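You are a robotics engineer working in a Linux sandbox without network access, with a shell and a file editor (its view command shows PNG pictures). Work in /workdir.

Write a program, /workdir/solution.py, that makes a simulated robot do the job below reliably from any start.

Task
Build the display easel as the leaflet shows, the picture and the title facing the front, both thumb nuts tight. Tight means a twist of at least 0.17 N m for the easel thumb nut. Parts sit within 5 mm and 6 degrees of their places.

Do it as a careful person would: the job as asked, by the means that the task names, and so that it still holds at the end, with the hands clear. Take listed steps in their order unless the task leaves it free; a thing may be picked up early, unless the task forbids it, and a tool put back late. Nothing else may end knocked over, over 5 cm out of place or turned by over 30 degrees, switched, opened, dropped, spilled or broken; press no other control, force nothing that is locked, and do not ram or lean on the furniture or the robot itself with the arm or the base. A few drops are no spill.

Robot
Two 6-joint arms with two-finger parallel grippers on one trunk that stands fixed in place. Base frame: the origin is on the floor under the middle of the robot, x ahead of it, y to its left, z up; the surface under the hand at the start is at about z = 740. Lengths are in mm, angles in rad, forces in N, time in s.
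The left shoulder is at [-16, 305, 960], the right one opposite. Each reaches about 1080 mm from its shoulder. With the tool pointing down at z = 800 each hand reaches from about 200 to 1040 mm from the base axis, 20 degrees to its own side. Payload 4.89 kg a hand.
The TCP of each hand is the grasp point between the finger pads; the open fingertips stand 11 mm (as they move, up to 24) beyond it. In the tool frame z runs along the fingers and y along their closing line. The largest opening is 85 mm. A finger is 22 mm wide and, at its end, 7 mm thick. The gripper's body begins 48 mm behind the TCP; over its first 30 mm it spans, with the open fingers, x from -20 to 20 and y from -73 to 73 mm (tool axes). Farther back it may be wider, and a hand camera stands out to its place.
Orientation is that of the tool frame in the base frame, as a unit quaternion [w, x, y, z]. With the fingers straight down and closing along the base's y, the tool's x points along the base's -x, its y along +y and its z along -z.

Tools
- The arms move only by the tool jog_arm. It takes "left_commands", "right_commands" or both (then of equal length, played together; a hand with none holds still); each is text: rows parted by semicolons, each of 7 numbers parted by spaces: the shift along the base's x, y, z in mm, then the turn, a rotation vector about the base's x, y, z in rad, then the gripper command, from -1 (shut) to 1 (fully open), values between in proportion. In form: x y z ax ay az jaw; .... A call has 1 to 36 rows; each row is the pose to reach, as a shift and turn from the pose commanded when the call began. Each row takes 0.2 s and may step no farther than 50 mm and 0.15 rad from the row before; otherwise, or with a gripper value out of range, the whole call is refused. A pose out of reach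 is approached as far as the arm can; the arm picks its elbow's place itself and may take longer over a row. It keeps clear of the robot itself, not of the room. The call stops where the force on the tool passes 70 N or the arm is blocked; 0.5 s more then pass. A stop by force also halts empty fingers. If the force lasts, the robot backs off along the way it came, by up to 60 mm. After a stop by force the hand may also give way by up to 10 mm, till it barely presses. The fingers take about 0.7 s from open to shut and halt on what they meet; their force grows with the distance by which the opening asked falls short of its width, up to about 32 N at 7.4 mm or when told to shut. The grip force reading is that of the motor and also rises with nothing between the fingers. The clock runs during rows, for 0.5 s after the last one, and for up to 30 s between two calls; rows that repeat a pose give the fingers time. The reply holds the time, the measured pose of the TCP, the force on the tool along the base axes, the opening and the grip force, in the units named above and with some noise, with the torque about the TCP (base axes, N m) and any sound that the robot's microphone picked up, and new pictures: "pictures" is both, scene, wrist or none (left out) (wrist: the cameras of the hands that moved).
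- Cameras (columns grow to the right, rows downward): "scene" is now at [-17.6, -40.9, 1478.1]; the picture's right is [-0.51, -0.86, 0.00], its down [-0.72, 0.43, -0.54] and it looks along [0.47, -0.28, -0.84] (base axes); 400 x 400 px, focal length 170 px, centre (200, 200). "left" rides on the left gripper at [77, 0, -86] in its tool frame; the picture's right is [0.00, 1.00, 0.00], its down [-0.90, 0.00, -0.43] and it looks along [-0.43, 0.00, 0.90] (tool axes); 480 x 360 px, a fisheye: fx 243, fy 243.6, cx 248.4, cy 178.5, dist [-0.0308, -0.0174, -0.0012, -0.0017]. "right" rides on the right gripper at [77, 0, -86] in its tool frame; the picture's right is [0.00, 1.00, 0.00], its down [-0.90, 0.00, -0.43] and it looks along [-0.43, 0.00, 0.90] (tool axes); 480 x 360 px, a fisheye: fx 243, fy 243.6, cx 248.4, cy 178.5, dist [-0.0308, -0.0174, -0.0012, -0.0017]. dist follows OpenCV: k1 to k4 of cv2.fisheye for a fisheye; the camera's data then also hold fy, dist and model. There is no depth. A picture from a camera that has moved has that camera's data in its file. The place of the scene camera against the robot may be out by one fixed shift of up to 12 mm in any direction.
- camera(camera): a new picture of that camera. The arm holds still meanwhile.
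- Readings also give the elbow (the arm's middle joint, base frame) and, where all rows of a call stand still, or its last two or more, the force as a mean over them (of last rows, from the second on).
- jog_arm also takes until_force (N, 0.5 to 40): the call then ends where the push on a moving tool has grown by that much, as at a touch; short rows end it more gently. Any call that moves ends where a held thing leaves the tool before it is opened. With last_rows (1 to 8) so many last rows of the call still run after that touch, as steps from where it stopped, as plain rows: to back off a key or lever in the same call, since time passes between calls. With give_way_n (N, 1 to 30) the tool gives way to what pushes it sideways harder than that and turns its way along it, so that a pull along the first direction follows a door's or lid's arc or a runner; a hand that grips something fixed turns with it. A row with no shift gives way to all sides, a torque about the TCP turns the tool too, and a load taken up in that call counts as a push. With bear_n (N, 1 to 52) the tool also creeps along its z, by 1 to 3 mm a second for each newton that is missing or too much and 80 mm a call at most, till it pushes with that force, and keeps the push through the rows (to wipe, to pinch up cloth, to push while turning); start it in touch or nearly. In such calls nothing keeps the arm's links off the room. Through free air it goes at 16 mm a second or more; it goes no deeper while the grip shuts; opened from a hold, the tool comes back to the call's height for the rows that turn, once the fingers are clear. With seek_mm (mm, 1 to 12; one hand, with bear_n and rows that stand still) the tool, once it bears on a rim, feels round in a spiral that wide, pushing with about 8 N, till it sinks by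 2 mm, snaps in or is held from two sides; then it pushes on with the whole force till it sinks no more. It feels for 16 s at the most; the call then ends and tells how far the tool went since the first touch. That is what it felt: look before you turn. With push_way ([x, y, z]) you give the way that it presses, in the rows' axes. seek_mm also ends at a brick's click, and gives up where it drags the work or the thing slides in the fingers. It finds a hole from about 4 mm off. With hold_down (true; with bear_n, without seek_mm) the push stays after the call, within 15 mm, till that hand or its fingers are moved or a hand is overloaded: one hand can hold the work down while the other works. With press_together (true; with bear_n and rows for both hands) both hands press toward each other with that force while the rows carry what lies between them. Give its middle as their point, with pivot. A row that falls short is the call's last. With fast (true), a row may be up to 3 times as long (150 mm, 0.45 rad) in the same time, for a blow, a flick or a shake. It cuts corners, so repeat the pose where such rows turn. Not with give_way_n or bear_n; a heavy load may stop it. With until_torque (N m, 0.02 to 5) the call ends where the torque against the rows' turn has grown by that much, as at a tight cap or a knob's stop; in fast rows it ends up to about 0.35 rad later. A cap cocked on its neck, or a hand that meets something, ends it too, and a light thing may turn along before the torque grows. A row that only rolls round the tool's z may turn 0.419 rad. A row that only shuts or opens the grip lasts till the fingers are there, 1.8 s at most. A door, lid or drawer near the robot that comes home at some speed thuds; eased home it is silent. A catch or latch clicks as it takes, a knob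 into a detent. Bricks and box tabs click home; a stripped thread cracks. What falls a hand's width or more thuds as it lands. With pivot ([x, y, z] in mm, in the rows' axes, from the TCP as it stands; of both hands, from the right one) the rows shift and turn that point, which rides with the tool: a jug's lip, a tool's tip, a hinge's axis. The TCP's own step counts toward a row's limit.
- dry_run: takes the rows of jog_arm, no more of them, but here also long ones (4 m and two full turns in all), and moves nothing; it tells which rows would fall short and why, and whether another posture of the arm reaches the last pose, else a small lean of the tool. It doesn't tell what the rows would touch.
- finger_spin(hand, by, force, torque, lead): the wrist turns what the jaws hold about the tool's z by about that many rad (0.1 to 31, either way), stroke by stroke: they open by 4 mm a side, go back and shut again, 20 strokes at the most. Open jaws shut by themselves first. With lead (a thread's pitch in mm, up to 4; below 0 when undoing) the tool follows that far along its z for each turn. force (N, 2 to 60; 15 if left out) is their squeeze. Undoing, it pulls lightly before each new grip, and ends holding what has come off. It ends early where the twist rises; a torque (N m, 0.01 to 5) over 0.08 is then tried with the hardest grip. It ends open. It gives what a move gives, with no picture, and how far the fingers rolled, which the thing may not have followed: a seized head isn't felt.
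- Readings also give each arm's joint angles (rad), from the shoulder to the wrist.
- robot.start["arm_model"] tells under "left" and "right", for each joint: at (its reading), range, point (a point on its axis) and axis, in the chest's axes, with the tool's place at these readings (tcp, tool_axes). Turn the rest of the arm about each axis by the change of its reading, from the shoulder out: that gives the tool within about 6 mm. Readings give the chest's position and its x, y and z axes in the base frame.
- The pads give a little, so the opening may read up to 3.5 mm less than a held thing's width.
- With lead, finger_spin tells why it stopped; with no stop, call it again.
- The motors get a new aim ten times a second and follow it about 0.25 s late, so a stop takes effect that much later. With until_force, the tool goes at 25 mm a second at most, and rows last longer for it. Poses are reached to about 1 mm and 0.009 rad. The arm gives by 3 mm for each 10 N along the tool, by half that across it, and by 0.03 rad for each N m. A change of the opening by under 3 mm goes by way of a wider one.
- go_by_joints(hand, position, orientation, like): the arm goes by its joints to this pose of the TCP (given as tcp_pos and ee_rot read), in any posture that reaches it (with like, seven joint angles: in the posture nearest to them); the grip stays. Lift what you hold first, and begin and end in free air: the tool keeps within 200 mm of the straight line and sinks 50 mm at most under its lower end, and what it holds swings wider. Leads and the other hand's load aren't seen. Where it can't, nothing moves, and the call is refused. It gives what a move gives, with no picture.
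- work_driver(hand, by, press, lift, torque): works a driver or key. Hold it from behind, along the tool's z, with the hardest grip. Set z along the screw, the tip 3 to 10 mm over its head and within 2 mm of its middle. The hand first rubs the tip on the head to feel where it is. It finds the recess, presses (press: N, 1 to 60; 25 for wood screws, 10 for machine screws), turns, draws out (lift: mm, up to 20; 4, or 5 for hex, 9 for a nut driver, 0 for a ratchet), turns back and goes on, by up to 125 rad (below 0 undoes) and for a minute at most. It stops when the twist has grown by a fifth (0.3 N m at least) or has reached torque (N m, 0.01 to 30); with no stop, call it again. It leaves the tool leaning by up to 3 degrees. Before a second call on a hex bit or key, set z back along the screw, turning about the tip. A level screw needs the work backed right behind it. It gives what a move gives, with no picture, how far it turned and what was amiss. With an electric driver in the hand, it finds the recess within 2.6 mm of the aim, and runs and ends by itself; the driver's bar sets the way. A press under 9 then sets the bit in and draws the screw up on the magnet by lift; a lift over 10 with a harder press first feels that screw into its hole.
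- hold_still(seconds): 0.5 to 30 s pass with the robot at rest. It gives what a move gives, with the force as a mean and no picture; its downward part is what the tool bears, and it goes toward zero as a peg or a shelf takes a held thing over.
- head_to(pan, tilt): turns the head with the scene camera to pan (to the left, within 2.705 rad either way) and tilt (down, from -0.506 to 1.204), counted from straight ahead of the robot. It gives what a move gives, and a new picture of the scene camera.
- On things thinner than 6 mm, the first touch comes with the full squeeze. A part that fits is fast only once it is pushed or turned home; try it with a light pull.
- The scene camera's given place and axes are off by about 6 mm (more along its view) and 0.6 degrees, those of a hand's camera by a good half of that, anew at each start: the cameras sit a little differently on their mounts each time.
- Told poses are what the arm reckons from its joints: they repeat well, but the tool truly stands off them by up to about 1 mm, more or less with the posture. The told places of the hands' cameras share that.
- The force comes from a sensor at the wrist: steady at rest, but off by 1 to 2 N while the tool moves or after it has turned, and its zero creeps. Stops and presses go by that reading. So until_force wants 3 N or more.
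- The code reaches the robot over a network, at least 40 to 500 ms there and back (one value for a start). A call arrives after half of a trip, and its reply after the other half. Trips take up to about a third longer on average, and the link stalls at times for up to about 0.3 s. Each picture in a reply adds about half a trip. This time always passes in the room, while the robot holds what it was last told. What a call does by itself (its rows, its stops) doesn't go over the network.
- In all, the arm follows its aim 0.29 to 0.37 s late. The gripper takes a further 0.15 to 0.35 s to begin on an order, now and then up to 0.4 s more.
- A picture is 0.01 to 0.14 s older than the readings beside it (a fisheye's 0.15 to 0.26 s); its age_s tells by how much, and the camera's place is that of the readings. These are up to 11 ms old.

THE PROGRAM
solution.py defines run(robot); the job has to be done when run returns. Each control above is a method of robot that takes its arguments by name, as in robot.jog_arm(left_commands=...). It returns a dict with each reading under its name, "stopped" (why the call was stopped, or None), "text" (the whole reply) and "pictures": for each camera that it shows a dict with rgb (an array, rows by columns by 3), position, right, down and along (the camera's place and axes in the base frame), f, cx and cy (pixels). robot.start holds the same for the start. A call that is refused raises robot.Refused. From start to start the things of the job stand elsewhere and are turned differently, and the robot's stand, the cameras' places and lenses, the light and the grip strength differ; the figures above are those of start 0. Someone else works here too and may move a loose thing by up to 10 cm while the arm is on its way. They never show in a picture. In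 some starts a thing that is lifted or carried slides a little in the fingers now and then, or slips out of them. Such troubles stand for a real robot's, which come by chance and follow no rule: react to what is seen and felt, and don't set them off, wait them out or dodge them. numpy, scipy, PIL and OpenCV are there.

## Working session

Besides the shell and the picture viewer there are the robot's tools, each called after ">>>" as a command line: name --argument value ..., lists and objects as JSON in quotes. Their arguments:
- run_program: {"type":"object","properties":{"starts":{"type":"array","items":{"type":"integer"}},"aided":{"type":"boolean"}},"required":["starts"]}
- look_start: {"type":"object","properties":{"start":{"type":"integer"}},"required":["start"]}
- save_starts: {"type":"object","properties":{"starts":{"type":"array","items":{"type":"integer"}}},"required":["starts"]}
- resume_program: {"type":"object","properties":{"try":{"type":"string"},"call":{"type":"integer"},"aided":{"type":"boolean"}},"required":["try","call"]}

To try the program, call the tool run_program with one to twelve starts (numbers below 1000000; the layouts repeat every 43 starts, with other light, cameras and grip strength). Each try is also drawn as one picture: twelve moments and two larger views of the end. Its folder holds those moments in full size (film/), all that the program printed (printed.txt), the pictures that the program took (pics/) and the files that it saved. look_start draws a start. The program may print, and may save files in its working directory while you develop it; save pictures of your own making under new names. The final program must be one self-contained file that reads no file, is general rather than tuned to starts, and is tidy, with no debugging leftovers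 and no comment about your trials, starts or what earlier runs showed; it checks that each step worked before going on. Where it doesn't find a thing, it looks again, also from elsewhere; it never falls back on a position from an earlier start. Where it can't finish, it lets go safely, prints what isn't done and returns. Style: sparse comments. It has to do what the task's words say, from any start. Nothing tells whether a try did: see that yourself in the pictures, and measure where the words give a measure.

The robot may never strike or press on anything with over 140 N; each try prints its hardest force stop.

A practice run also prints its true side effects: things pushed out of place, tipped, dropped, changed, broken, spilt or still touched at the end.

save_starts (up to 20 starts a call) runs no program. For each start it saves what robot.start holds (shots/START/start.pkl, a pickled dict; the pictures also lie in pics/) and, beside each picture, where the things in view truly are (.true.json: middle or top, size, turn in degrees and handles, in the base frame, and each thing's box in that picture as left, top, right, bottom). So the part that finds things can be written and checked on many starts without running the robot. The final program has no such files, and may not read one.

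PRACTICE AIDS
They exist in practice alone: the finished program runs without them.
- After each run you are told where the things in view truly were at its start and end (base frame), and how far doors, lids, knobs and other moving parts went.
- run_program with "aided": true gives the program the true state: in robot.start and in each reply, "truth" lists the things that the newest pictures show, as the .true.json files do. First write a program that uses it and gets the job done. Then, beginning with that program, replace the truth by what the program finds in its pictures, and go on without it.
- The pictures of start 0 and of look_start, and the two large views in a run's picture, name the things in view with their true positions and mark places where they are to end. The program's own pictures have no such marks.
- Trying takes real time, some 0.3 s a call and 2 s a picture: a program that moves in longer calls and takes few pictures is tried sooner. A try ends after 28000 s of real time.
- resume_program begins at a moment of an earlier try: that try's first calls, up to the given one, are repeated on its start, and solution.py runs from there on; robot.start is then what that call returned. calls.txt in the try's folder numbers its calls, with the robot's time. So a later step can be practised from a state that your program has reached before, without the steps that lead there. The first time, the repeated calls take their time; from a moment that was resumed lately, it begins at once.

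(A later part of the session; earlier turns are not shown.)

```bash
cd /workdir; cat src/e_find.py src/y_run.py
```

```text
# ---------------------------------------------------------------- finding things

TABLE_HEIGHT = 740.0


def calibrate(camera, views):
    """Finds how the camera sits on the hand from where it sees the open gripper."""
    plain = [View(v.data, Camera(MOUNT)) for v in views]
    gripper = Body(GRIPPER, MOUNT @ inv(camera.mount), held=True)
    slack = [6, 6, 6, 0.006, 0.006, 0.006]
    if camera.mount is MOUNT:
        search(gripper, plain[:1], {0: (7, 1), 1: (7, 1), 2: (13.5, 1.5)}, slack, pivot=MOUNT)
    fit(gripper, plain, slack, pivot=MOUNT, reaches=(3, 2, 2))
    camera.mount = inv(gripper.T) @ MOUNT


def true_up(views, bodies, others):
    """Adjusts the hand cameras' mounts and the poses of level bodies together, till all views agree."""
    cameras = list(dict.fromkeys(v.camera for v in views))
    gripper = Body(GRIPPER, np.eye(4), held=True)
    slack = np.r_[[5, 5, 5, 0.007, 0.007, 0.007] * len(cameras), [5, 5, 0.1] * len(bodies), [0.5] * 3 * len(views), 2]
    columns = np.split(np.arange(len(slack)), np.cumsum([6] * len(cameras) + [3] * (len(bodies) + len(views))))
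    at, total = dict(zip(cameras + bodies + views, columns)), np.zeros(len(slack))
    for reach in (4, 3, 2, 2, 2):
        H, g = np.diag(slack ** -2.0), -total / slack ** 2
        for view, body in itertools.product(views, bodies + [gripper]):
            o = Outline(body, view, () if body.held else others)
            if not len(o.points):
                continue
            o.find_edges(reach)
            w = o.weights * o.sharp / (1 + (o.misses() / (0.3 * reach)) ** 2) ** 1.5
            J = np.zeros((len(w), len(slack)))
            J[:, at[view.camera]] = -o.lever(view.eye)
            if not body.held:
                J[:, at[body]], J[:, at[view]] = o.lever(pose(body.middle))[:, [0, 1, 5]], -o.gradient
                J[:, -1] = o.gradient[:, 2]
            H, g = H + J.T @ (J * w[:, None]), g + J.T @ (w * o.misses())
        step = np.linalg.solve(H, g)
        total += step
        for camera in cameras:
            camera.mount = camera.mount @ nudge(step[at[camera]])
        for body in bodies:
            body.T = pose([*step[at[body]][:2], step[-1]]) @ about(body.middle, step[at[body]] * Z) @ body.T
        for view in views:
            view.tool = pose(step[at[view]]) @ view.tool


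def from_above(view, plane, half, step):
    """The view as a map of a plane, with where the map is valid. Rows run along y and columns along x."""
    x, y = np.meshgrid(*[np.arange(-h, h + step / 2, step) for h in half])
    points = put(plane, np.stack([x, y, 0 * x], -1))
    uv = view.project(points).astype(np.float32)
    colours = cv2.remap(cv2.GaussianBlur(view.colours, (0, 0), 0.6), uv[..., 0], uv[..., 1], cv2.INTER_LINEAR)
    return colours, view.clear[view.pixels(uv)], points


def coolness(colours):
    return np.log((colours[..., 2] + 6) / (colours[..., 0] + 6))


def bluest(views, poses, blue, other):
    """The pose at which the points in blue best show the table's colour, and their mates in other do not."""
    score = 0
    for view in views:
        tint = np.clip(1.5 - abs(coolness(cv2.blur(view.colours, (3, 3))) - coolness(200 * BLUE)) / 0.2, 0, 1)
        a, b = (view.pixels(view.project(put(poses, points))) for points in (blue, other))
        score = score + ((tint[a] - tint[b]) * view.clear[a] * view.clear[b]).sum(1)
    return poses[score.argmax()]


def scatter(x, y, yaw):
    """All level poses on a grid; each argument is (how far, step)."""
    grid = np.array(list(itertools.product(*[np.arange(-far, far + by / 2, by) for far, by in (x, y, yaw)])))
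    return pose(grid * [1, 1, 0], grid * Z)


def find_table(views):
    """The table top: x runs to the wall at its right, y away from the robot. Also balances the cameras' colours."""
    plane, step = pose((600, 0, TABLE_HEIGHT)), 10
    votes = 0
    for view in views:
        colours, valid, points = from_above(view, plane, (1100, 1200), step)
        cool = coolness(colours)
        votes = votes + valid * np.where(cool > np.percentile(cool[valid], 95) - 0.2, 1.0, -0.3)
    best = -np.inf, None
    x, y = np.meshgrid(*[np.arange(-56, 57) * step] * 2)
    for yaw in np.arange(-180, 0, 3) * DEG:
        out = np.maximum(abs(x * np.cos(yaw) + y * np.sin(yaw)) - TABLE.high[0],
                         abs(y * np.cos(yaw) - x * np.sin(yaw)) - TABLE.high[1])
        score = cv2.filter2D(votes, -1, np.select([out < -50, out < 0, out < 50], [0.5, 1.0, -1.0]))
        if score.max() > best[0]:
            best = score.max(), pose(points[np.unravel_index(score.argmax(), score.shape)], yaw * Z)
    for view in views:
        colours, valid, _ = from_above(view, best[1], TABLE.high[:2] - [100, 20], 6)
        cool = coolness(colours[valid])
        if len(cool) > 200:
            view.camera.gain = BLUE / unit(np.median(colours[valid][cool > np.percentile(cool, 90) - 0.2], 0))
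    rim = TABLE.samples[::3, :3]
    out = 16 * np.cross(TABLE.samples[::3, 3:6], Z)
    table = Body(TABLE, bluest(views, best[1] @ scatter((140, 10), (60, 10), (3 * DEG, DEG)), rim - out, rim + out))
    return search(table, views[1:], {0: (24, 4), 1: (24, 4), 5: (3 * DEG, DEG)}, [10, 10, 0, 0, 0, 0.05])


def find_leaflet(table, views):
    """The sheet that leans at the back of the table; its origin is the middle of its lower edge."""
    lean = turned(LEAFLET_LEAN * X)
    low = LEAFLET.samples[LEAFLET.samples[:, 1] < 90]
    rim, out = put(lean, low[:, :3]), put(lean, 8 * np.cross(low[:, 3:6], Z))
    poses = table.T @ pose((-10, 105, 0)) @ scatter((170, 10), (70, 7), (12 * DEG, 2 * DEG))
    leaflet = Body(LEAFLET, bluest(views, poses, rim + out, rim - out) @ lean)
    return search(leaflet, views, {0: (8, 2), 1: (8, 2), 5: (2 * DEG, DEG)}, [10, 10, 0, 0, 0, 0.05], pivot=inv(lean))


# A hue is log(red / green) and log(blue / green), then how far each may be out.
DARK_WOOD, LIGHT_WOOD, BRASS = (0.21, -0.14, 0.12, 0.11), (0.14, -0.27, 0.11, 0.12), (0.11, -0.6, 0.16, 0.22)
PICTURE_FACES = (0.33, -0.2, 0.33, 0.45)
HUES = {PLINTH: DARK_WOOD, PICTURE: (-0.14, 0.11, 0.07, 0.07), LEDGE: LIGHT_WOOD, POST: LIGHT_WOOD,
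        CLAMP: (-0.35, -0.04, 0.12, 0.1), RAIL: DARK_WOOD, TITLE: BRASS, NUT: BRASS,
        PEG: (-0.02, 0.04, 0.12, 0.11), WASHER: (-0.1, 0.06, 0.08, 0.07)}
# The ways a part can lie, as turns in degrees; the usual one first.
UPRIGHT, OVER, ON_FRONT, ON_BACK, ON_END = (0, 0, 0), (180, 0, 0), (90, 0, 0), (-90, 0, 0), (0, 90, 0)
LIES = {PLINTH: [UPRIGHT], PICTURE: [UPRIGHT, ON_BACK, ON_END], POST: [ON_BACK, ON_END],
        LEDGE: [UPRIGHT, OVER, ON_FRONT, ON_END], CLAMP: [UPRIGHT, OVER, ON_FRONT, ON_END],
        RAIL: [UPRIGHT, ON_FRONT, ON_END], TITLE: [UPRIGHT, ON_BACK, (130.6, 0, 0)],
        NUT: [UPRIGHT, OVER, ON_FRONT], PEG: [UPRIGHT, ON_END, ON_FRONT], WASHER: [UPRIGHT, ON_FRONT]}
LOPSIDED = PLINTH, POST, TITLE


def shows(view, hue):
    """How well each pixel has the hue."""
    red, green, blue = np.moveaxis(np.log(cv2.GaussianBlur(view.colours, (0, 0), 1.0) + 6), -1, 0)
    out = ((red - green - hue[0]) / hue[2]) ** 2 + ((np.maximum(blue - green, -0.6) - hue[1]) / hue[3]) ** 2
    return (1 / (1 + out ** 2)).astype(np.float32)


def lies_flat(shape, T):
    return shape is PICTURE and abs(T[2, 1]) > 0.7


def top_hue(shape, T):
    return PICTURE_FACES if lies_flat(shape, T) else HUES[shape]


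def has_hue(body, view):
    low, high = body.shape.boxes[0]
    inside = low + (high - low) * list(itertools.product((0.25, 0.42, 0.58, 0.75), repeat=3))
    at = view.pixels(view.project(put(body.place(view), inside)))
    return (shows(view, top_hue(body.shape, body.T))[at] - 0.2) @ view.clear[at] >= 0


def uncovered(view, bodies):
    """The clear pixels that show none of the bodies."""
    mask = view.clear.astype(np.uint8)
    for body in bodies:
        for low, high in body.shape.boxes:
            cuts = [itertools.pairwise(np.linspace(a, b, 2 + int((b - a) / 60))) for a, b in zip(low, high)]
            blocks = [list(itertools.product(*block)) for block in itertools.product(*cuts)]
            for uv in view.project(put(body.place(view), blocks)):
                if np.ptp(uv, axis=0).max() < 400:
                    cv2.fillConvexPoly(mask, cv2.convexHull(np.round(uv).astype(np.int32)), 0)
    return mask


def bulk(shape):
    """The corners of a part's main body."""
    return shape.vertices if shape is NUT else shape.solids[0]


def resting(shape, T):
    """A frame on a part that lies at T, under its main body with z up and x along it; and that body's size there."""
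    up = max(shape.tops, key=lambda top: top @ T[2, :3])
    along = max((a for a in (X, Y, Z) if abs(a @ up) < 0.1), key=lambda a: a @ (shape.high - shape.low))
    level = frame(0 * X, along, up)
    points = bulk(shape) @ level[:3, :3]
    size = np.ptp(points, axis=0)
    return level @ pose(points.min(0) + size * [0.5, 0.5, 0]), size


def levelled(shape, T):
    """The pose in which a part at T would come to lie on the table."""
    level = T @ resting(shape, T)[0]
    return frame([*level[:2, 3], TABLE_HEIGHT], level[:3, 0], Z) @ inv(level) @ T


def end_for_end(body):
    level = resting(body.shape, body.T)[0]
    return Body(body.shape, body.T @ level @ turned(np.pi * Z) @ inv(level))


def level_pivot(body):
    return inv(body.T) @ pose(body.middle)


def level_slack(body, height=0.3):
    return [3, 3, height, 0, 0, 0 if body.shape in (WASHER, NUT) and abs(body.T[2, 2]) > 0.9 else 0.1]


def candidates(shape, lie, maps, table, plinth, count):
    """Poses at which the part, lying that way, would cover a patch of its own hue; each with how well it would."""
    step = 2.5
    T = turned(np.multiply(lie, DEG)) @ pose(-shape.middle)
    outline = put(T, shape.vertices)
    T = raised(T, 6 * (shape is PICTURE and not any(lie)) - outline[:, 2].min())
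    x, y = np.meshgrid(*[np.arange(-h, h, step) for h in TABLE.high[:2]])
    floor = put(table.T, np.stack([x, y, 0 * x], -1))
    if plinth:
        floor[(abs(put(inv(plinth.T), floor)[..., :2]) < PLINTH.high[:2]).all(2), 2] += PLINTH.high[2]
    votes, weights = 0, 0.02
    for view, hue, valid in maps:
        top = floor + 0.9 * np.ptp(outline[:, 2]) * Z + (15 if shape is PICTURE and not any(lie) else 0) * Z
        at, sight = view.pixels(view.project(top.astype(np.float32))), view.eye[:3, 3] - top
        weight = valid[at] * (sight[..., 2] / norm(sight)) ** 4
        votes, weights = votes + weight * hue[at], weights + weight
    chart, scores = (votes / weights).astype(np.float32), []
    radius = int(norm(outline[:, :2]).max() / step) + 6
    is_round = shape in (WASHER, NUT) and lie != ON_FRONT
    yaws = np.arange(0, 1 if is_round else 360 if shape is PEG else 180, 4 if radius > 30 else 12)
    for yaw in yaws:
        mask = np.zeros((2 * radius + 1,) * 2, np.uint8)
        for block in put(turned(yaw * DEG * Z) @ T, shape.corners).reshape(-1, 8, 3)[:1 + (shape is PEG)]:
            cv2.fillConvexPoly(mask, cv2.convexHull(np.round(block[:, :2] / step * 0.97 + radius).astype(np.int32)), 1)
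        ring = cv2.dilate(mask, np.ones((7, 7), np.uint8)) - mask
        scores.append(cv2.filter2D(chart, -1, mask / mask.sum() - 0.8 * ring / ring.sum(), borderType=cv2.BORDER_REPLICATE))
    score, turn, found = np.max(scores, 0), np.argmax(scores, 0), []
    while len(found) < count and score.max() > 0.2:
        at = np.unravel_index(score.argmax(), score.shape)
        found.append((score[at], pose(floor[at], (heading(table.T) + yaws[turn[at]] * DEG) * Z) @ T))
        local = put(inv(found[-1][1]), floor * [1, 1, 0] + (floor[at][2] + 3) * Z)
        score[((local > shape.low - 8) & (local < shape.high + 8)).all(2)] = 0
    return found


def right_way(picture, views):
    """The half turns that make the picture's pose agree with the views: its back is wood and its sky is light."""
    x, z = np.meshgrid(np.linspace(-55, 55, 9), np.linspace(20, 80, 6))
    wood, sky = 0, dict.fromkeys((1, -1), 1e-6 * picture.T[:3, 2] @ (Z - Y / 2))
    for view in views:
        eye = put(inv(picture.T), view.eye[:3, 3])
        side = 1 if eye[1] > 0 else -1
        at = view.pixels(view.project(put(picture.T, np.stack([x, 8 * side + 0 * x, z], -1))))
        weights = view.clear[at] * max(0, abs(eye[1]) - 20) / norm(eye - PICTURE.middle) ** 3
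        wood += side * (weights * (shows(view, LIGHT_WOOD)[at] - 0.35)).sum()
        sky[side] += (weights * view.clear[at][::-1] * np.sign(z - 50) * np.log(view.colours[at][..., 1] + 6)).sum()
    front = 1 if wood < 0 else -1
    return about(PICTURE.middle, np.pi * Z * (front > 0)) @ about(PICTURE.middle, np.pi * Y * (sky[front] < 0))


def evidence(body, views, others):
    """Edges that a fit found count for its pose and those missed against it; so do the stud and slot of a post."""
    total = body.seen * (body.quality - 0.3)
    for view in views if body.shape is POST else ():
        eye = put(inv(body.T), view.eye[:3, 3])
        marks = [(z * Z, 7.5 * unit(np.cross(eye, Z))) for z in np.linspace(SHOULDER + 9, STUD_TIP - 4, 4)]
        if abs(unit(eye - SLOT * Z)[1]) > 0.4:
            marks += [(8 * np.sign(eye[1]) * Y + z * Z, 13 * Z) for z in (SLOT - 2, SLOT, SLOT + 2)]
        for middle, aside in marks:
            points = put(body.T, [middle, middle + aside, middle - aside])
            at = view.pixels(view.project(points))
            if view.clear[at].all() and not hidden(points[:1], view.eye[:3, 3], others, view, 0)[0]:
                here, *beside = np.log(view.data["rgb"][at] + 10.0)
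                total += 8 * (min(norm(beside - here).min() / 0.4, 1) - 0.4)
    return total


def tilted(body, views, others):
    """A copy of a long part, fitted as if one end or side of it rested on something."""
    level, size = resting(body.shape, body.T)
    slack, trials = [3, 3, 3, 0.1, 0.05, 0.05], []
    for side, rise in itertools.product((X, -X, Y, -Y) if size[1] > 50 else (X, -X), (8, 16, 25, 35, 47, 62)):
        lifted = about(-side * size / 2, np.cross(side, Z) * np.arcsin(rise / abs(side @ size)))
        trials.append(search(Body(body.shape, body.T @ level @ lifted @ inv(level)), views,
                             {0: (12, 2), 1: (10, 2), 5: (0.09, 0.03)}, slack, others,
                             pivot=level @ pose(size * Z / 2), tries=1))
    return max(trials, key=lambda b: b.quality)


def find(shape, count, views, table, known, plinth=None, tumbled=False):
    """Up to count parts of this shape that the views show besides the known bodies, the surest first."""
    def nearest(body):
        showing = (v for v, valid in masks if valid[v.pixels(v.project(put(body.T, shape.corners)))].any())
        return sorted(showing, key=lambda v: norm(v.eye[:3, 3] - body.middle))[:5]

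    cover = [b for b in known if b is not plinth or shape in (RAIL, PICTURE)]
    masks = [(v, uncovered(v, cover)) for v in views]
    colours = {}
    for lie in LIES[shape][:None if tumbled else 1]:
        maps = [(v, shows(v, top_hue(shape, turned(np.multiply(lie, DEG)))), valid) for v, valid in masks]
        for colour, T in candidates(shape, lie, maps, table, plinth, count + (10 if shape is WASHER else 2)):
            bodies = [Body(shape, T)]
            if shape in LOPSIDED or lie in (ON_FRONT, ON_END):
                bodies.append(end_for_end(bodies[0]))
            if shape is PICTURE and tumbled and lie == UPRIGHT:
                bodies.append(Body(shape, levelled(shape, T)))
            for body in bodies:
                level, size = resting(shape, body.T)
                slack, swing = level_slack(body), 6 / norm(size[:2])
                spans = {0: (max(10, size[0] / 5), 2), 1: (10, 2), 5: (2 * swing * (slack[5] > 0), swing)}
                search(body, nearest(body), spans, slack, known, pivot=level, tries=2)
                colours[body] = colour
    if tumbled and shape.length > 100:
        good = [b for b in colours if b.quality > 0.72]
        rest = [b for b in colours if colours[b] > 0.3 and resting(shape, b.T)[1][2] < 50
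                and all(norm(b.middle - g.middle) > 40 for g in good)]
        for body in sorted(rest, key=colours.get)[-4:] if len(good) < count or count > 1 else ():
            colours[tilted(body, nearest(body), known)] = colours[body] - 0.06
    TRIALS.append(colours)  #D
    merits = {b: b.quality + 0.5 * colour + 0.05 * np.log(b.seen) for b, colour in colours.items()
              if b.seen > 6 and b.match > 0.42 and b.match + 0.5 * colour > 0.72}
    found = []
    for best in sorted(merits, key=merits.get, reverse=True):
        spheres, others = body_balls(best), [b for b in known + found if b.shape is not STAND]
        if len(found) < count and gap_to(others, spheres[:, :3], spheres[:, 3]) > -4:
            rivals = [b for b in merits if norm(b.middle - best.middle) < 15 and merits[b] > merits[best] - 0.15]
            if shape is POST:
                rivals = [Body(POST, b.T @ turned(roll * Z)) for b in (best, end_for_end(best))
                          for roll in (0, np.pi / 2)[:1 + tumbled]]
            body = max((fit(b, nearest(best), level_slack(b), known, pivot=level_pivot(b), reaches=(3, 2)) for b in rivals),
                       key=lambda b: evidence(b, nearest(best), known))
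            if shape is PICTURE:
                body.T = body.T @ right_way(body, views)
            found.append(body)
    return found
TRIALS = []  #D

# ---------------------------------------------------------------- the job

def persist(cell, name, attempt):
    """Repeats the attempt till it reports success, looking round again after what goes wrong."""
    last, cell.troubles = None, 0
    for _ in range(60):
        try:
            trouble, last = last, None
            if isinstance(trouble, Slip):
                cell.fallen.add(trouble.shape)
                cell.site = None
                cell.survey(trouble.point)
            elif isinstance(trouble, Bump) or (trouble and cell.troubles % 3 == 0):
                cell.site = None
                cell.survey()
            if attempt():
                return
        except Trouble as trouble:
            print(f"{name}: {trouble}")
            log('TROUBLE', trouble, '#%d' % len(LOG))  #D
            last, cell.troubles = trouble, cell.troubles + 1
            if cell.troubles > 11:
                break
    raise Stuck(f"the {name} could not be put in its place")


def stand_clear(cell):
    for arm in cell.arms * 3:
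        with contextlib.suppress(Trouble):
            if arm.load:
                put_back(cell, arm)
    for arm in cell.arms * 2:
        with contextlib.suppress(Trouble):
            if arm.load:
                arm.reach((TABLE_HEIGHT - arm.tool[2, 3]) * Z, 4)
                let_go(arm, arm.opening + 8, HOVER * Z)
            if cell.table:
                arm.park()


def jobs_for(cell):
    steps = leaflet_steps()
    rail = next(step for step in steps if step.shape is RAIL)
    jobs = [(step.name, partial(advance, cell, steps, step)) for step in steps]
    jobs.insert(-1, ("top of the frame", partial(square_up, cell, rail)))
    return [("plinth", partial(place_plinth, cell, steps)), ("small parts", partial(bring_forward, cell, steps))] + jobs


def run(robot):
    cell = Cell(robot)
    jobs = jobs_for(cell)
    try:
        cell.get_bearings()
        while jobs:
            keep(cell, 14 - len(jobs), jobs[0][0])  #D
            persist(cell, *jobs[0])
            jobs.pop(0)
        print("The easel is built.")
    except Exception as reason:
        import traceback; log(traceback.format_exc()[-1500:])  #D
        print(f"Stopped: {reason}. Not done: {', '.join(name for name, _ in jobs)}.")
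        log('GIVE UP', reason)  #D
    stand_clear(cell)
```

```bash
cd /workdir; cat src/g_plan.py src/h_hand.py
```

```text
# ---------------------------------------------------------------- planning

HOVER = 55.0
SPARE = 50.0  # the cost of a grip that only serves a part which has rolled over


class Grip:
    """A way to hold a part: T is the tool's pose in the part's frame, with the fingertips at tip."""

    def __init__(self, tip, side, lean, width, cost=0.0):
        self.T = pose(tip) @ hand_turn(side, lean) @ pose(-tip_reach(width) * Z)
        self.width, self.cost = width, cost


def corner_drop(lean):
    """How far the lower corner of a leaning fingertip is below its middle."""
    return 11 * abs(np.sin(lean * DEG))


PLINTH.grips = [Grip((0, 14.5, 25.2), side, 0, 81) for side in (0, 180)]
POST.grips = [Grip(put(turned(side * DEG * Z), (corner_drop(90 - lean) - 6.5, 0, 100)), side, lean, 16,
                   abs(lean - 55) / 5 + SPARE * (side != -90))
              for side in (-90, 0, 180) for lean in (45, 52, 60, 68, 76)]
PEG.grips = [Grip((0, -10.5, 1.2 + corner_drop(lean)), -90, lean, 20, lean - 26) for lean in (26, 33)]
LEDGE.grips = [Grip((-23.5 * s, 0, 2), 90 - 90 * s, 0, 44) for s in (1, -1)]
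PICTURE.grips = [Grip((16 * s, 0, 76), 90 - 90 * s, 0, 16) for s in (1, -1)]
CLAMP.grips = [Grip((0, 0, 2), side, 0, 30) for side in (0, 180)]
RAIL.grips = [Grip((0, 0, 1.5), side, 0, 24) for side in (0, 180)]
WASHER.grips = [Grip((0, 0, 0.8), side, 0, 22, abs(side + 90) / 10) for side in (-90, -45, -135)]
NUT.grips = [Grip((0, 0, 2), side, 0, 24.5, abs(side + 90) / 10) for side in (-90, -45, -135)]
TITLE.grips = [Grip((0, 2, RECESS_DEPTH + 1.5 + corner_drop(lean)), -90, lean, 64, lean - 16) for lean in (16, 24)]
for _shape, _axis, _count in ((POST, Z, 2), (PEG, Y, 2), (LEDGE, Z, 2), (CLAMP, Z, 2), (RAIL, Z, 2),
                              (WASHER, Z, 12), (NUT, Z, 12)):
    _shape.likenesses = [about(_shape.middle, 2 * np.pi * k / _count * _axis) for k in range(_count)]
for _shape in (RAIL, WASHER):
    _shape.likenesses += [about(_shape.middle, np.pi * X) @ _turn for _turn in _shape.likenesses]


class Step:
    """Fitting one part. In the plinth's frame: its seat, the stroke that takes it there, and the hand's way out."""

    def __init__(self, name, shape, seat, stroke, way_out):
        self.name, self.shape, self.seat = name, shape, pose(seat)
        self.travel, self.way, self.way_out = norm(stroke), unit(stroke), np.array(way_out, float)
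        self.placed, self.rolled = False, 0.0


def leaflet_steps():
    def pair(shape, y, z, *rest):
        return [Step(f"{side} {shape.name}", shape, (x, y, z), *rest) for side, x in (("right", SPAN), ("left", -SPAN))]

    def single(shape, y, z, *rest):
        return [Step(shape.name, shape, (0, y, z), *rest)]

    foot = PLINTH.high[2] - SOCKET_DEPTH
    shoulder, tip, peg = foot + SHOULDER, foot + STUD_TIP, foot + SLOT - 4.5
    ledge = peg + 9.2
    picture = ledge + LEDGE.high[2] - GROOVE_DEPTH
    clamp = picture + PICTURE.high[2] - CLAMP_GROOVE_DEPTH
    washer = shoulder + RAIL.high[2]
    nut = washer + WASHER.high[2]
    return (pair(POST, POST_Y, foot, -SOCKET_DEPTH * Z, (0, -20, 22))
            + pair(PEG, POST_Y - 8, peg, 28 * Y, (0, -15, 30))
            + single(LEDGE, POST_Y, ledge, (ledge - tip) * Z, (0, 0, 190))
            + single(PICTURE, POST_Y, picture, -GROOVE_DEPTH * Z, (0, 0, 50))
            + single(CLAMP, POST_Y, clamp, (clamp - tip) * Z, (0, 0, 50))
            + single(RAIL, POST_Y, shoulder, (shoulder - tip) * Z, (0, 0, 40))
            + pair(WASHER, POST_Y, washer, (washer - tip) * Z, (0, 0, 35))
            + pair(NUT, POST_Y, nut, (nut - tip) * Z, (0, 0, 35))
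            + single(TITLE, RECESS_Y, PLINTH.high[2] - RECESS_DEPTH, -RECESS_DEPTH * Z, (0, -20, 35)))


class Hold:
    """One arm with one grip on a part; hand is the tool's pose in the frame of the part as it lies."""

    def __init__(self, arm, grip, hand, opening, cost):
        self.arm, self.grip, self.hand, self.opening, self.cost = arm, grip, hand, opening, cost
        self.held = hand


def crowding(room):
    return 0.6 * max(0.0, 12 - room)


def hold_for(arm, part, T, grip, likeness=np.eye(4), need=1.5):
    """How the arm would take the part, lying at T, with this grip; None if there is no room."""
    hand = likeness @ grip.T
    at = T @ hand
    if at[2, 2] > -0.45 or abs(at[2, 1]) > 0.3:
        return None
    poses = [at, raised(at, 20), raised(at, HOVER)]
    for play, cost in ((20, 0), (12, 2), (7, 6)):
        opening = min(WIDE, grip.width + play)
        room = arm.clearance(poses, opening, ignore=[part], near=arm.cell.under(part))
        if room > need:
            cost += arm.cell.chance.uniform(0, 4 * arm.cell.troubles)
            return Hold(arm, grip, hand, opening, grip.cost + cost + crowding(room) + abs(arm.solve(at)[0, 5]))
        if room < need - 8:
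            break
    return None


def stroke_room(arm, step, plinth, grip_pose, width):
    start, end, out = (plinth @ pose(shift) @ step.seat @ grip_pose
                       for shift in (-(step.travel + 35) * step.way, 0 * Z, step.way_out))
    room = arm.clearance(lines(start, end, out), width + 16, ignore=arm.cell.built[:1 if step.shape is POST else None])
    if step.shape is NUT:
        hand = hand_balls(width + 16)
        spun = end @ turned(np.arange(12)[:, None] * np.pi / 6 * Z)
        room = min(room, gap_to(arm.cell.fixed, put(spun, hand[:, :3]), hand[:, 3] + 5))
    return room


def seatings(cell, step, plinth):
    """The arms and grips with which the step's part can be put in, each with a cost."""
    for arm, grip in itertools.product(cell.arms, step.shape.grips):
        room = stroke_room(arm, step, plinth, grip.T, grip.width)
        if room > 3:
            yield arm, grip, crowding(room) + abs(arm.solve(plinth @ step.seat @ grip.T)[0, 5])


def direct_holds(part, T, seats, need=1.5):
    """The holds on the part, lying at T, that suit one of the seatings."""
    for (arm, grip, cost), likeness in itertools.product(seats, part.shape.likenesses):
        hold = hold_for(arm, part, T, grip, likeness, need)
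        if hold:
            hold.cost += cost + norm(arm.tool[:3, 3] - T[:3, 3]) / 200
            hold.held = grip.T
            yield hold


def plain_holds(cell, part):
    """Ways to lift the part just to set it down elsewhere."""
    level, (length, width, height) = resting(part.shape, part.T)
    turns = part.shape.likenesses[:6] if part.shape in (WASHER, NUT) and abs(part.T[2, 2]) > 0.9 else [np.eye(4)]
    # Leaning fingers take the thin washer near their lower corners.
    grips = [Grip((x - 6 * (height < 7) * np.sign(lean) * np.cos(side * DEG), 0, max(0.9, height - 22) + corner_drop(lean)),
                  side, lean, width, abs(lean) / 4 + abs(x) / 8)
             for x in ((0, 45, -45, 80, -80) if length > 150 else (0,)) for side in (0, 180)
             for lean in (0, 12, -12, 26, -26, 40, -40) if abs(lean) < 3.5 * height]
    if part.shape is PLINTH:
        level, grips = np.eye(4), PLINTH.grips
    holds = [hold_for(arm, part, part.T, grip, turn @ level) for arm in cell.arms for grip in grips for turn in turns]
    return [h for h in holds if h and h.grip.width < WIDE - 3]


def next_tops(shape, T):
    """The sides that may come to the top next as a part at T is turned upright; none if it is upright."""
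    goals = [Z, -Z] if shape in (RAIL, PEG, WASHER) else [Z]
    stages = {PEG: [Y], NUT: [X, -X, Y, -Y], WASHER: goals, TITLE: goals}.get(shape, [X, -X])
    up = resting(shape, T)[0][:3, 2]
    return [] if shape is POST or max(goals @ up) > 0.9 else goals if max(stages @ up) > 0.9 else stages


def turning_holds(cell, part, T, need=1.5):
    """Holds with which the part, lying at T, can be turned a stage toward upright, to the pose hold.end."""
    shape = part.shape
    level, size = resting(shape, T)
    for top in next_tops(shape, T):
        pivot = frame(put(level, size * Z / 2), top, level[:3, 2])
        # A small part falls flat by itself from a slant.
        turn = np.arccos(top @ pivot[:3, 2]) / DEG - 25 * abs(top[2]) * (shape.length < 70)
        after = turned(-turn * DEG * Y) @ inv(pivot)
        heights = np.array([size[2] / 2, -put(after, shape.vertices)[:, 2].min()])
        width = np.ptp(bulk(shape) @ pivot[:3, 1])
        palm = hand_balls(width)[hand_balls(width)[:, 2] < -60]
        for share in (0.5, 0.42, 0.58, 0.33, 0.67) if width < 70 else ():
            leans = np.array([share, 1 - share]) * turn
            through = min(heights / np.cos(leans * DEG))
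            depth = min(28 - through, *(heights - 1.2 - corner_drop(leans)) / np.cos(leans * DEG))
            for side, lean in ((0, leans[0]), (180, -leans[0])):
                grip = Grip(put(turned(leans[0] * DEG * Y), -depth * Z), side, lean, width, 30 - 2 * (through + depth))
                if gap_to([Body(shape, inv(pivot @ grip.T))], palm[:, :3], palm[:, 3]) > 5:
                    for hold in filter(None, (hold_for(arm, part, T, grip, pivot, need) for arm in cell.arms)):
                        hold.end = raised(levelled(shape, T) @ pivot @ after, heights[1] - heights[0])
                        yield hold


def turned_place(cell, part):
    """A hold on the part and a free pose, a stage nearer to upright, to which it can bring it; or None."""
    holds = sorted(turning_holds(cell, part, part.T), key=lambda h: h.cost)[:24]
    for places in itertools.zip_longest(*[free_places(cell, part, hold.end) for hold in holds]):
        for hold, end in zip(holds, places):
            if end is not None and hold.arm.clearance([end @ hold.hand, raised(end @ hold.hand, HOVER)],
                                                      hold.grip.width + 16, ignore=[part], near=[cell.table]) > 3:
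                if not next_tops(part.shape, end) or any(turning_holds(cell, part, end, 8)):
                    return hold, end
    return None


def raisings(cell, part, T):
    """Ways to stand the picture up from lying at T: both hands' poses at its edges, in its frame, and its way."""
    def free(poses, hands, load):
        return all(arm.clearance(P @ hand, 0, [part], load and Body(PICTURE, inv(hand)), [cell.table], P @ other) > 1.5
                   for P in poses for arm, hand, other in zip(cell.arms, hands, hands[::-1]))

    for top, lean, sides in itertools.product((Z, X, -X, -Z), (35, 50, 15), ((1, -1), (-1, 1))):
        pivot = frame(PICTURE.middle + 8 * top, top, resting(PICTURE, T)[0][:3, 2])
        half = np.ptp(PICTURE.vertices @ pivot[:3, 1]) / 2
        hands = [pivot @ pose((0, side * half, 2.5), lean * DEG * Y) @ hand_turn(90 * side, 16)
                 @ pose((11, 0, -tip_reach(0))) for side in sides]
        if free([T, raised(T, HOVER)], spread(hands, 8), None):
            upright = levelled(PICTURE, levelled(PICTURE, T) @ pivot @ turned(-np.pi / 2 * Y) @ inv(pivot))
            for end in itertools.islice(free_places(cell, part, upright), 0, 60, 6):
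                way = [T, raised(T, 80), raised(end, 35), end]
                if free(blend(*way[1:3], np.linspace(1, 0, 7)), hands, True) and free([end], spread(hands, 12), None):
                    yield hands, way


def spread(hands, by):
    out = by * unit(hands[0][:3, 3] - hands[1][:3, 3])
    return [pose(out) @ hands[0], pose(-out) @ hands[1]]


def slides(cell, part):
    """Ways to press the fingertips on the part to slide it over the table."""
    level, (length, _, height) = resting(part.shape, part.T)
    opening, sides = (70, (90, -90)) if length > 100 else (4, range(0, 360, 45))
    found = []
    spots = (0, 55, -55) if length > 200 else (0,)
    for arm, x, side, lean in itertools.product(cell.arms, spots, sides, (18, -18, 30, -30, 42, -42)):
        corner = 11 * np.sign(lean) * hand_turn(side, lean)[:3, 0]
        grip = Grip(x * X + height * Z - corner, side, lean, opening)
        at = part.T @ level @ grip.T
        room = arm.clearance([at, raised(at, HOVER)], opening, ignore=[part], near=cell.under(part))
        if room > 3:
            found.append(Hold(arm, None, level @ grip.T, opening, 25 + abs(lean) / 4 + abs(x) / 5 + 2 * crowding(room)))
    return found


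def is_free(cell, part, T, gap):
    """Whether the part would lie on the table at T, that far from all else."""
    corners = put(inv(cell.table.T) @ T, part.shape.corners)
    if (abs(corners[..., :2]) > TABLE.high[:2] - 2 * gap).any():
        return False
    spheres = body_balls(Body(part.shape, np.eye(4)))
    others = [b for b in cell.obstacles if b is not part and b is not cell.table]
    return gap_to(others, put(T, spheres[:, :3]), spheres[:, 3]) > gap


def free_places(cell, part, start):
    """The level moves of the pose start at which the part would lie free, the nearest first."""
    middle = put(start, part.shape.middle)
    moves = np.array(list(itertools.product(range(-600, 601, 25), range(-425, 426, 25),
                                            range(-180, 180, 60 if part.shape in (WASHER, NUT) else 20))))
    moves = moves[(abs(moves[:, :2] + put(inv(cell.table.T), middle)[:2]) < TABLE.high[:2] - 40).all(1)]
    effort = norm(moves[:, :2]) + abs(moves[:, 2]) * (0.8 if part.shape.length > 100 else 0.3)
    for x, y, yaw in moves[effort.argsort()[:4000]]:
        T = pose(cell.table.T[:3, :2] @ (x, y)) @ about(middle, yaw * DEG * Z) @ start
        if is_free(cell, part, T, 4 if part.shape is PLINTH else 10):
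            yield T


def better_place(cell, part, suits):
    """A hold, and the nearest pose that suits to which it can bring the part; or None."""
    holds = []
    may_slide = part.shape not in (PLINTH, PICTURE) or lies_flat(part.shape, part.T)
    for group in (plain_holds(cell, part), slides(cell, part) if may_slide else []):
        for arm in cell.arms:
            holds += sorted((h for h in group if h.arm is arm), key=lambda h: h.cost)[:5]
    holds.sort(key=lambda h: h.cost)
    for T in free_places(cell, part, levelled(part.shape, part.T)) if holds else ():
        can_slide = (not holds[-1].grip and apart(part.T, T)[1] < 0.9 and part.T[2, 3] - T[2, 3] < 4
                     and is_free(cell, part, lines(part.T, T), -4))
        if (holds[0].grip or can_slide) and suits(T):
            for hold in (h for h in holds if h.grip or can_slide):
                at = T @ hold.hand
                poses = [at, raised(at, HOVER)] if hold.grip else lines(part.T @ hold.hand, at, raised(at, HOVER))
                if hold.arm.clearance(poses, hold.opening, ignore=[part], near=[cell.table]) > 2.5:
                    return hold, T
    return None

# ---------------------------------------------------------------- handling

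class Load(Body):
    """A part in the fingers: taken is how it sat there at first, and source is where it came from."""

    def __init__(self, shape, T, arm, grip):
        super().__init__(shape, T, held=True)
        self.width, self.taken, self.source, self.grip = arm.opening, T, arm.tool @ T, grip
        self.tries, self.balked = 0, False
        self.look = as_seen(self, arm.view(), arm.cell.built[1:])


def confirm(cell, part, view):
    """Trims the pose of a loose part from close by; it may have been moved since it was last seen."""
    shape, others = part.shape, [b for b in cell.loose + cell.built if b is not part]
    trials = [refit(t, [view], {0: (9, 1.5), 1: (9, 1.5)}, level_slack(part), others, level_pivot(t), 0.02)
              for t in ([part, end_for_end(part)] if shape in LOPSIDED else [part])]
    seen = max(trials, key=lambda t: evidence(t, [view], others) + 5 * (t is trials[0]))
    log('confirm #%d' % len(LOG), shape.name, seen.middle - part.middle, '%.2f %.0f q' % (seen.match, seen.seen), *['%.2f/%.0f' % (t.quality, evidence(t, [view], others)) for t in trials], err(cell, seen))  #D
    if seen.match > 0.5 and has_hue(seen, view):
        part.T = seen.T
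        if seen is trials[0]:
            return
    elif shape is PLINTH or shape in cell.fallen:
        cell.survey(part.middle)
    else:
        cell.loose.remove(part)
        known = [cell.leaflet] + [b for b in others if b.shape is not STAND or shape is not PICTURE]
        for moved in find(shape, 1, [view], cell.table, known, cell.plinth):
            cell.add(moved)
    raise Trouble(f"the {shape.name} is not as it was")


def see_load(arm, view):
    """Follows the held part, which may have slid down in the fingers or swung between them."""
    load, others = arm.load, arm.cell.built[1:]
    pivot = inv(load.T) @ frame(15 * Z, X, -view.tool[2, :3] * [1, 0, 1])
    swing = min(0.06, 2.5 / norm(load.shape.high - load.shape.middle))
    same = fit(Body(load.look, load.T, True), [view], [0.2, 0.2, 0.5, 0.002, 0.15 * swing, 0.002], others,
               pivot=pivot, reaches=(3, 2, 2))
    trials = [same] + [search(Body(load.look, load.T, True), [view], {0: (far, 1.5), 2: (12, 1), 4: (turn, swing)},
                              [0.5, 0.2, 2, 0.002, 0.15 * swing, 0.002], others, pivot=pivot)
                       for far, turn, least in ((0, 0, 25), (3, 0.25, 25 + load.shape.length / 5))
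                       if same.quality < 0.8 and same.seen > least]
    moves = [apart(t.T @ pivot, same.T @ pivot) for t in trials]
    merits = [t.quality + 0.08 * (t is same) - 0.008 * shift - 0.6 * turn for t, (shift, turn) in zip(trials, moves)]
    best = trials[np.argmax(merits)]
    HELD.append((len(LOG), arm.name, load.shape.name, load.T, load.first))  #D
    D = inv(load.T @ pivot) @ best.T @ pivot  #D
    if best.match > 0.5:
        load.T = best.T
    load.match = best.match  #D
    if best is not same or norm(D[:3, 3]) > .6 or norm(rotvec(D)) > .012 or best.match <= .5: log(' inhand #%d' % len(LOG), 'SLID' * (best is not same), D[:3, 3], '%.1f s%.0f q' % (rotvec(D)[1] / DEG, same.seen), *['%.2f' % t.quality for t in trials], err(arm.cell, Body(load.shape, arm.tool @ load.T)))  #D


def grasp(cell, part, hold, way_out):
    """Goes the last of the way to the part and shuts the fingers on it."""
    arm, at = hold.arm, part.T @ hold.hand
    arm.settle(pose(way_out) @ at)
    try:
        if arm.reach(-way_out, 6) > 2.5:
            raise Bump(f"the fingers met something on the way to the {part.shape.name}")
        if cell.reading["stopped"]:
            arm.follow([raised(arm.aim, 1 + tip_reach(hold.grip.width) - tip_reach(arm.opening))], 3)
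        arm.set_opening(hold.grip.width - 12 if hold.grip.width > 50 else 0, pictures="wrist")
        note(arm, 'shut')  #D
        # Only its cross edges show whether a bar is still where it was along its length.
        level = resting(part.shape, part.T)[0]
        ends = fit(Body(part.shape, part.T), [arm.view()], [2, 2, 0.3, 0, 0, 0.02],
                   [b for b in cell.loose + cell.built if b is not part],
                   abs(part.shape.samples[:, 3:6] @ level[:3, 0]) < 0.7, level, (4, 3, 2))
        if not -3.6 < arm.opening - hold.grip.width < 2 or (ends.seen > 3 and ends.match < 0.46 - 0.1 * cell.troubles):
            log(' missed', ends.match, ends.seen)  #D
            raise Trouble(f"the fingers missed the {part.shape.name}")
    except Trouble:
        arm.set_opening(max(hold.opening, arm.opening + 8 * (arm.opening < hold.opening - 2)))
        arm.follow([pose(way_out) @ at, raised(pose(way_out) @ at, 30)], 16)
        raise
    arm.load = Load(part.shape, pose((inv(arm.tool) @ at)[:3, 3] * [1, 0, 1]) @ inv(hold.held), arm, hold.grip)
    arm.load.first = len(LOG), arm.load.T  #D


def pick(cell, part, hold):
    arm = hold.arm
    confirm(cell, part, arm.look_from(raised(part.T @ hold.hand, HOVER), hold.opening))
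    drop = min(resting(part.shape, part.T)[1][2], 24) + 5
    arm.lower(raised(part.T @ hold.hand, drop))
    grasp(cell, part, hold, drop * Z)
    (cell.built if part.shape is PLINTH else cell.loose).remove(part)
    arm.follow([raised(arm.aim, 35)], 12, pictures="wrist")
    see_load(arm, arm.view())


def let_go(arm, opening, way_out, **options):
    arm.aim, arm.load = arm.tool, None
    arm.set_opening(opening)
    arm.follow([pose(way_out) @ arm.aim], 14, **options)


def set_down(cell, arm, T, play=12):
    part = Body(arm.load.shape, levelled(arm.load.shape, T))
    part.quality = 1.0
    see_load(arm, arm.look_from(raised(T, 35) @ inv(arm.load.T)))
    arm.follow([raised(T, 22) @ inv(arm.load.T)], 12)
    left = arm.reach(-24.5 * Z, 5, 1.5)
    for force in (5, 8, 12):
        if left > 11:
            left = arm.reach(-left * Z, force, 1.5)
    if left > 11:
        cell.fallen.add(part.shape)
        if not arm.load.balked:
            arm.load.balked = True
            arm.follow([raised(arm.aim, 25)], 12)
            cell.survey()
            raise Trouble(f"the {part.shape.name} met something before it was down")
    note(arm, 'down')  #D
    if part.shape is PLINTH:
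        cell.plinth, cell.built, cell.site = part, [part], None
    else:
        cell.add(part)
    let_go(arm, arm.opening + play, HOVER * Z)


def put_back(cell, arm):
    """Lays the held part on the table, as near as can be to where it came from."""
    for T in free_places(cell, arm.load, levelled(arm.load.shape, arm.load.source)):
        at = T @ inv(arm.load.T)
        if arm.clearance([at, raised(at, HOVER)], min(WIDE, arm.opening + 8), near=[cell.table]) > 2:
            return set_down(cell, arm, T, 8)
    raise Trouble(f"there is no room to lay the {arm.load.shape.name} down")


def slide(cell, part, hold, T):
    arm = hold.arm
    confirm(cell, part, arm.look_from(raised(part.T @ hold.hand, HOVER), hold.opening))
    arm.lower(raised(part.T @ hold.hand, 8))
    arm.reach(-16 * Z, 5, 1.5)
    note(arm, 'touch')  #D
    end = T @ inv(part.T) @ arm.aim
    count = int(np.clip(apart(arm.aim, end)[0] / 6, 12, 34))
    arm.jog(blend(arm.aim, end, np.r_[0, np.linspace(0, 1, count)]), bear_n=6, push_way=[0, 0, -1])
    note(arm, 'slid')  #D
    part.T = T
    arm.reach(12 * Z, 20)
    arm.follow([raised(end, HOVER)], 16)


def carry_between(cell, start, end, rows, **options):
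    """Moves both hands as one, so that what is between them goes from start to end."""
    way = blend(start, end, np.sin(np.linspace(0, np.pi / 2, rows)) ** 2) @ inv(start)
    right, left = (arm.commands(way @ arm.aim) for arm in cell.arms)
    stopped = cell.call("jog_arm", **right, **left, **options)["stopped"]
    for arm in cell.arms:
        arm.aim = arm.tool if stopped else way[-1] @ arm.aim
        note(arm, 'both')  #D
    if stopped and not options:
        raise Bump(stopped)


def stand_up(cell, part):
    """Stands up the picture, which is too wide for one hand when it lies flat, between the fingertips of both."""
    confirm(cell, part, cell.look_at(part.middle, (210, 260, 320)))
    hands, way = next(raisings(cell, part, part.T), (None, None))
    if hands is None:
        return rearrange(cell, part, lambda T: any(raisings(cell, part, T)))
    log('stand_up', part.middle, part.T[2, :3], way[-1][2, :3], err(cell, part))  #D
    (first, second), beside = cell.arms, [part.T @ hand for hand in spread(hands, 8)]
    second.set_opening(0)
    first.go(raised(beside[0], HOVER), 0.1)
    second.go_past(raised(beside[1], HOVER))
    for arm, at in zip(cell.arms, beside):
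        arm.lower(at)
    across = unit(beside[1][:3, 3] - beside[0][:3, 3])
    try:
        first.reach(10 * across, 6, 1)
        if second.reach(-18 * across, 7, 0.6) < 2:
            raise Bump("the hands missed the picture")
        second.follow([pose(-2.5 * across) @ second.aim], 1)
        carry_between(cell, *way[:2], 14)
        carry_between(cell, *way[1:3], 34)
        carry_between(cell, way[2], raised(way[3], -3), 30, until_force=5)
    finally:
        for arm, at in zip(cell.arms, spread([first.aim, second.aim], 12)):
            arm.follow([at], 3)
        for arm in cell.arms:
            arm.follow([raised(arm.aim, 70)], 16)
    part.T = way[-1]
    cell.survey(part.middle)
    return True


def turn_over(cell, part):
    """Turns a part that has tumbled a stage toward upright, or else brings it to where there is more room for that."""
    def choice(T, need):
        return len(list(turning_holds(cell, part, T, need)))

    plan = turned_place(cell, part)
    if plan is None:
        now = choice(part.T, 1.5)
        return rearrange(cell, part, lambda T: choice(T, 10) > now)
    hold, end = plan
    log('turn_over', part.shape.name, hold.arm.name, part.T[2, :3], end[2, :3], put(end, part.shape.middle) - part.middle)  #D
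    pick(cell, part, hold)
    set_down(cell, hold.arm, end, 16)
    return True


def rearrange(cell, part, suits):
    """Brings the part to a pose that suits, or else clears another part out of the way to one."""
    def distance(shape, T):
        return norm(needed[:, None, :3] - body_balls(Body(shape, T))[:, :3]).min()

    plan = better_place(cell, part, suits)
    if plan is None:
        everything = cell.loose
        others = [b for b in everything if b is not part and b.shape not in (PICTURE, STAND)]
        cell.loose = [b for b in everything if b not in others]
        wish = better_place(cell, part, suits)
        cell.loose = everything
        needed = np.vstack([body_balls(part), body_balls(Body(part.shape, wish[1] if wish else part.T))])
        for part in sorted(others, key=lambda b: distance(b.shape, b.T)):
            if distance(part.shape, part.T) < 100:
                plan = better_place(cell, part, lambda T: distance(part.shape, T) > 110)
                if plan:
                    break
    if plan is None:
        return False
    hold, T = plan
    log('rearrange', part.shape.name, hold.arm.name, 'carry' if hold.grip else 'slide', put(T, part.shape.middle) - part.middle, rotvec(T @ inv(part.T)) / DEG)  #D
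    if hold.grip:
        pick(cell, part, hold)
        set_down(cell, hold.arm, T, hold.opening - hold.grip.width)
    else:
        slide(cell, part, hold, T)
    return True
```

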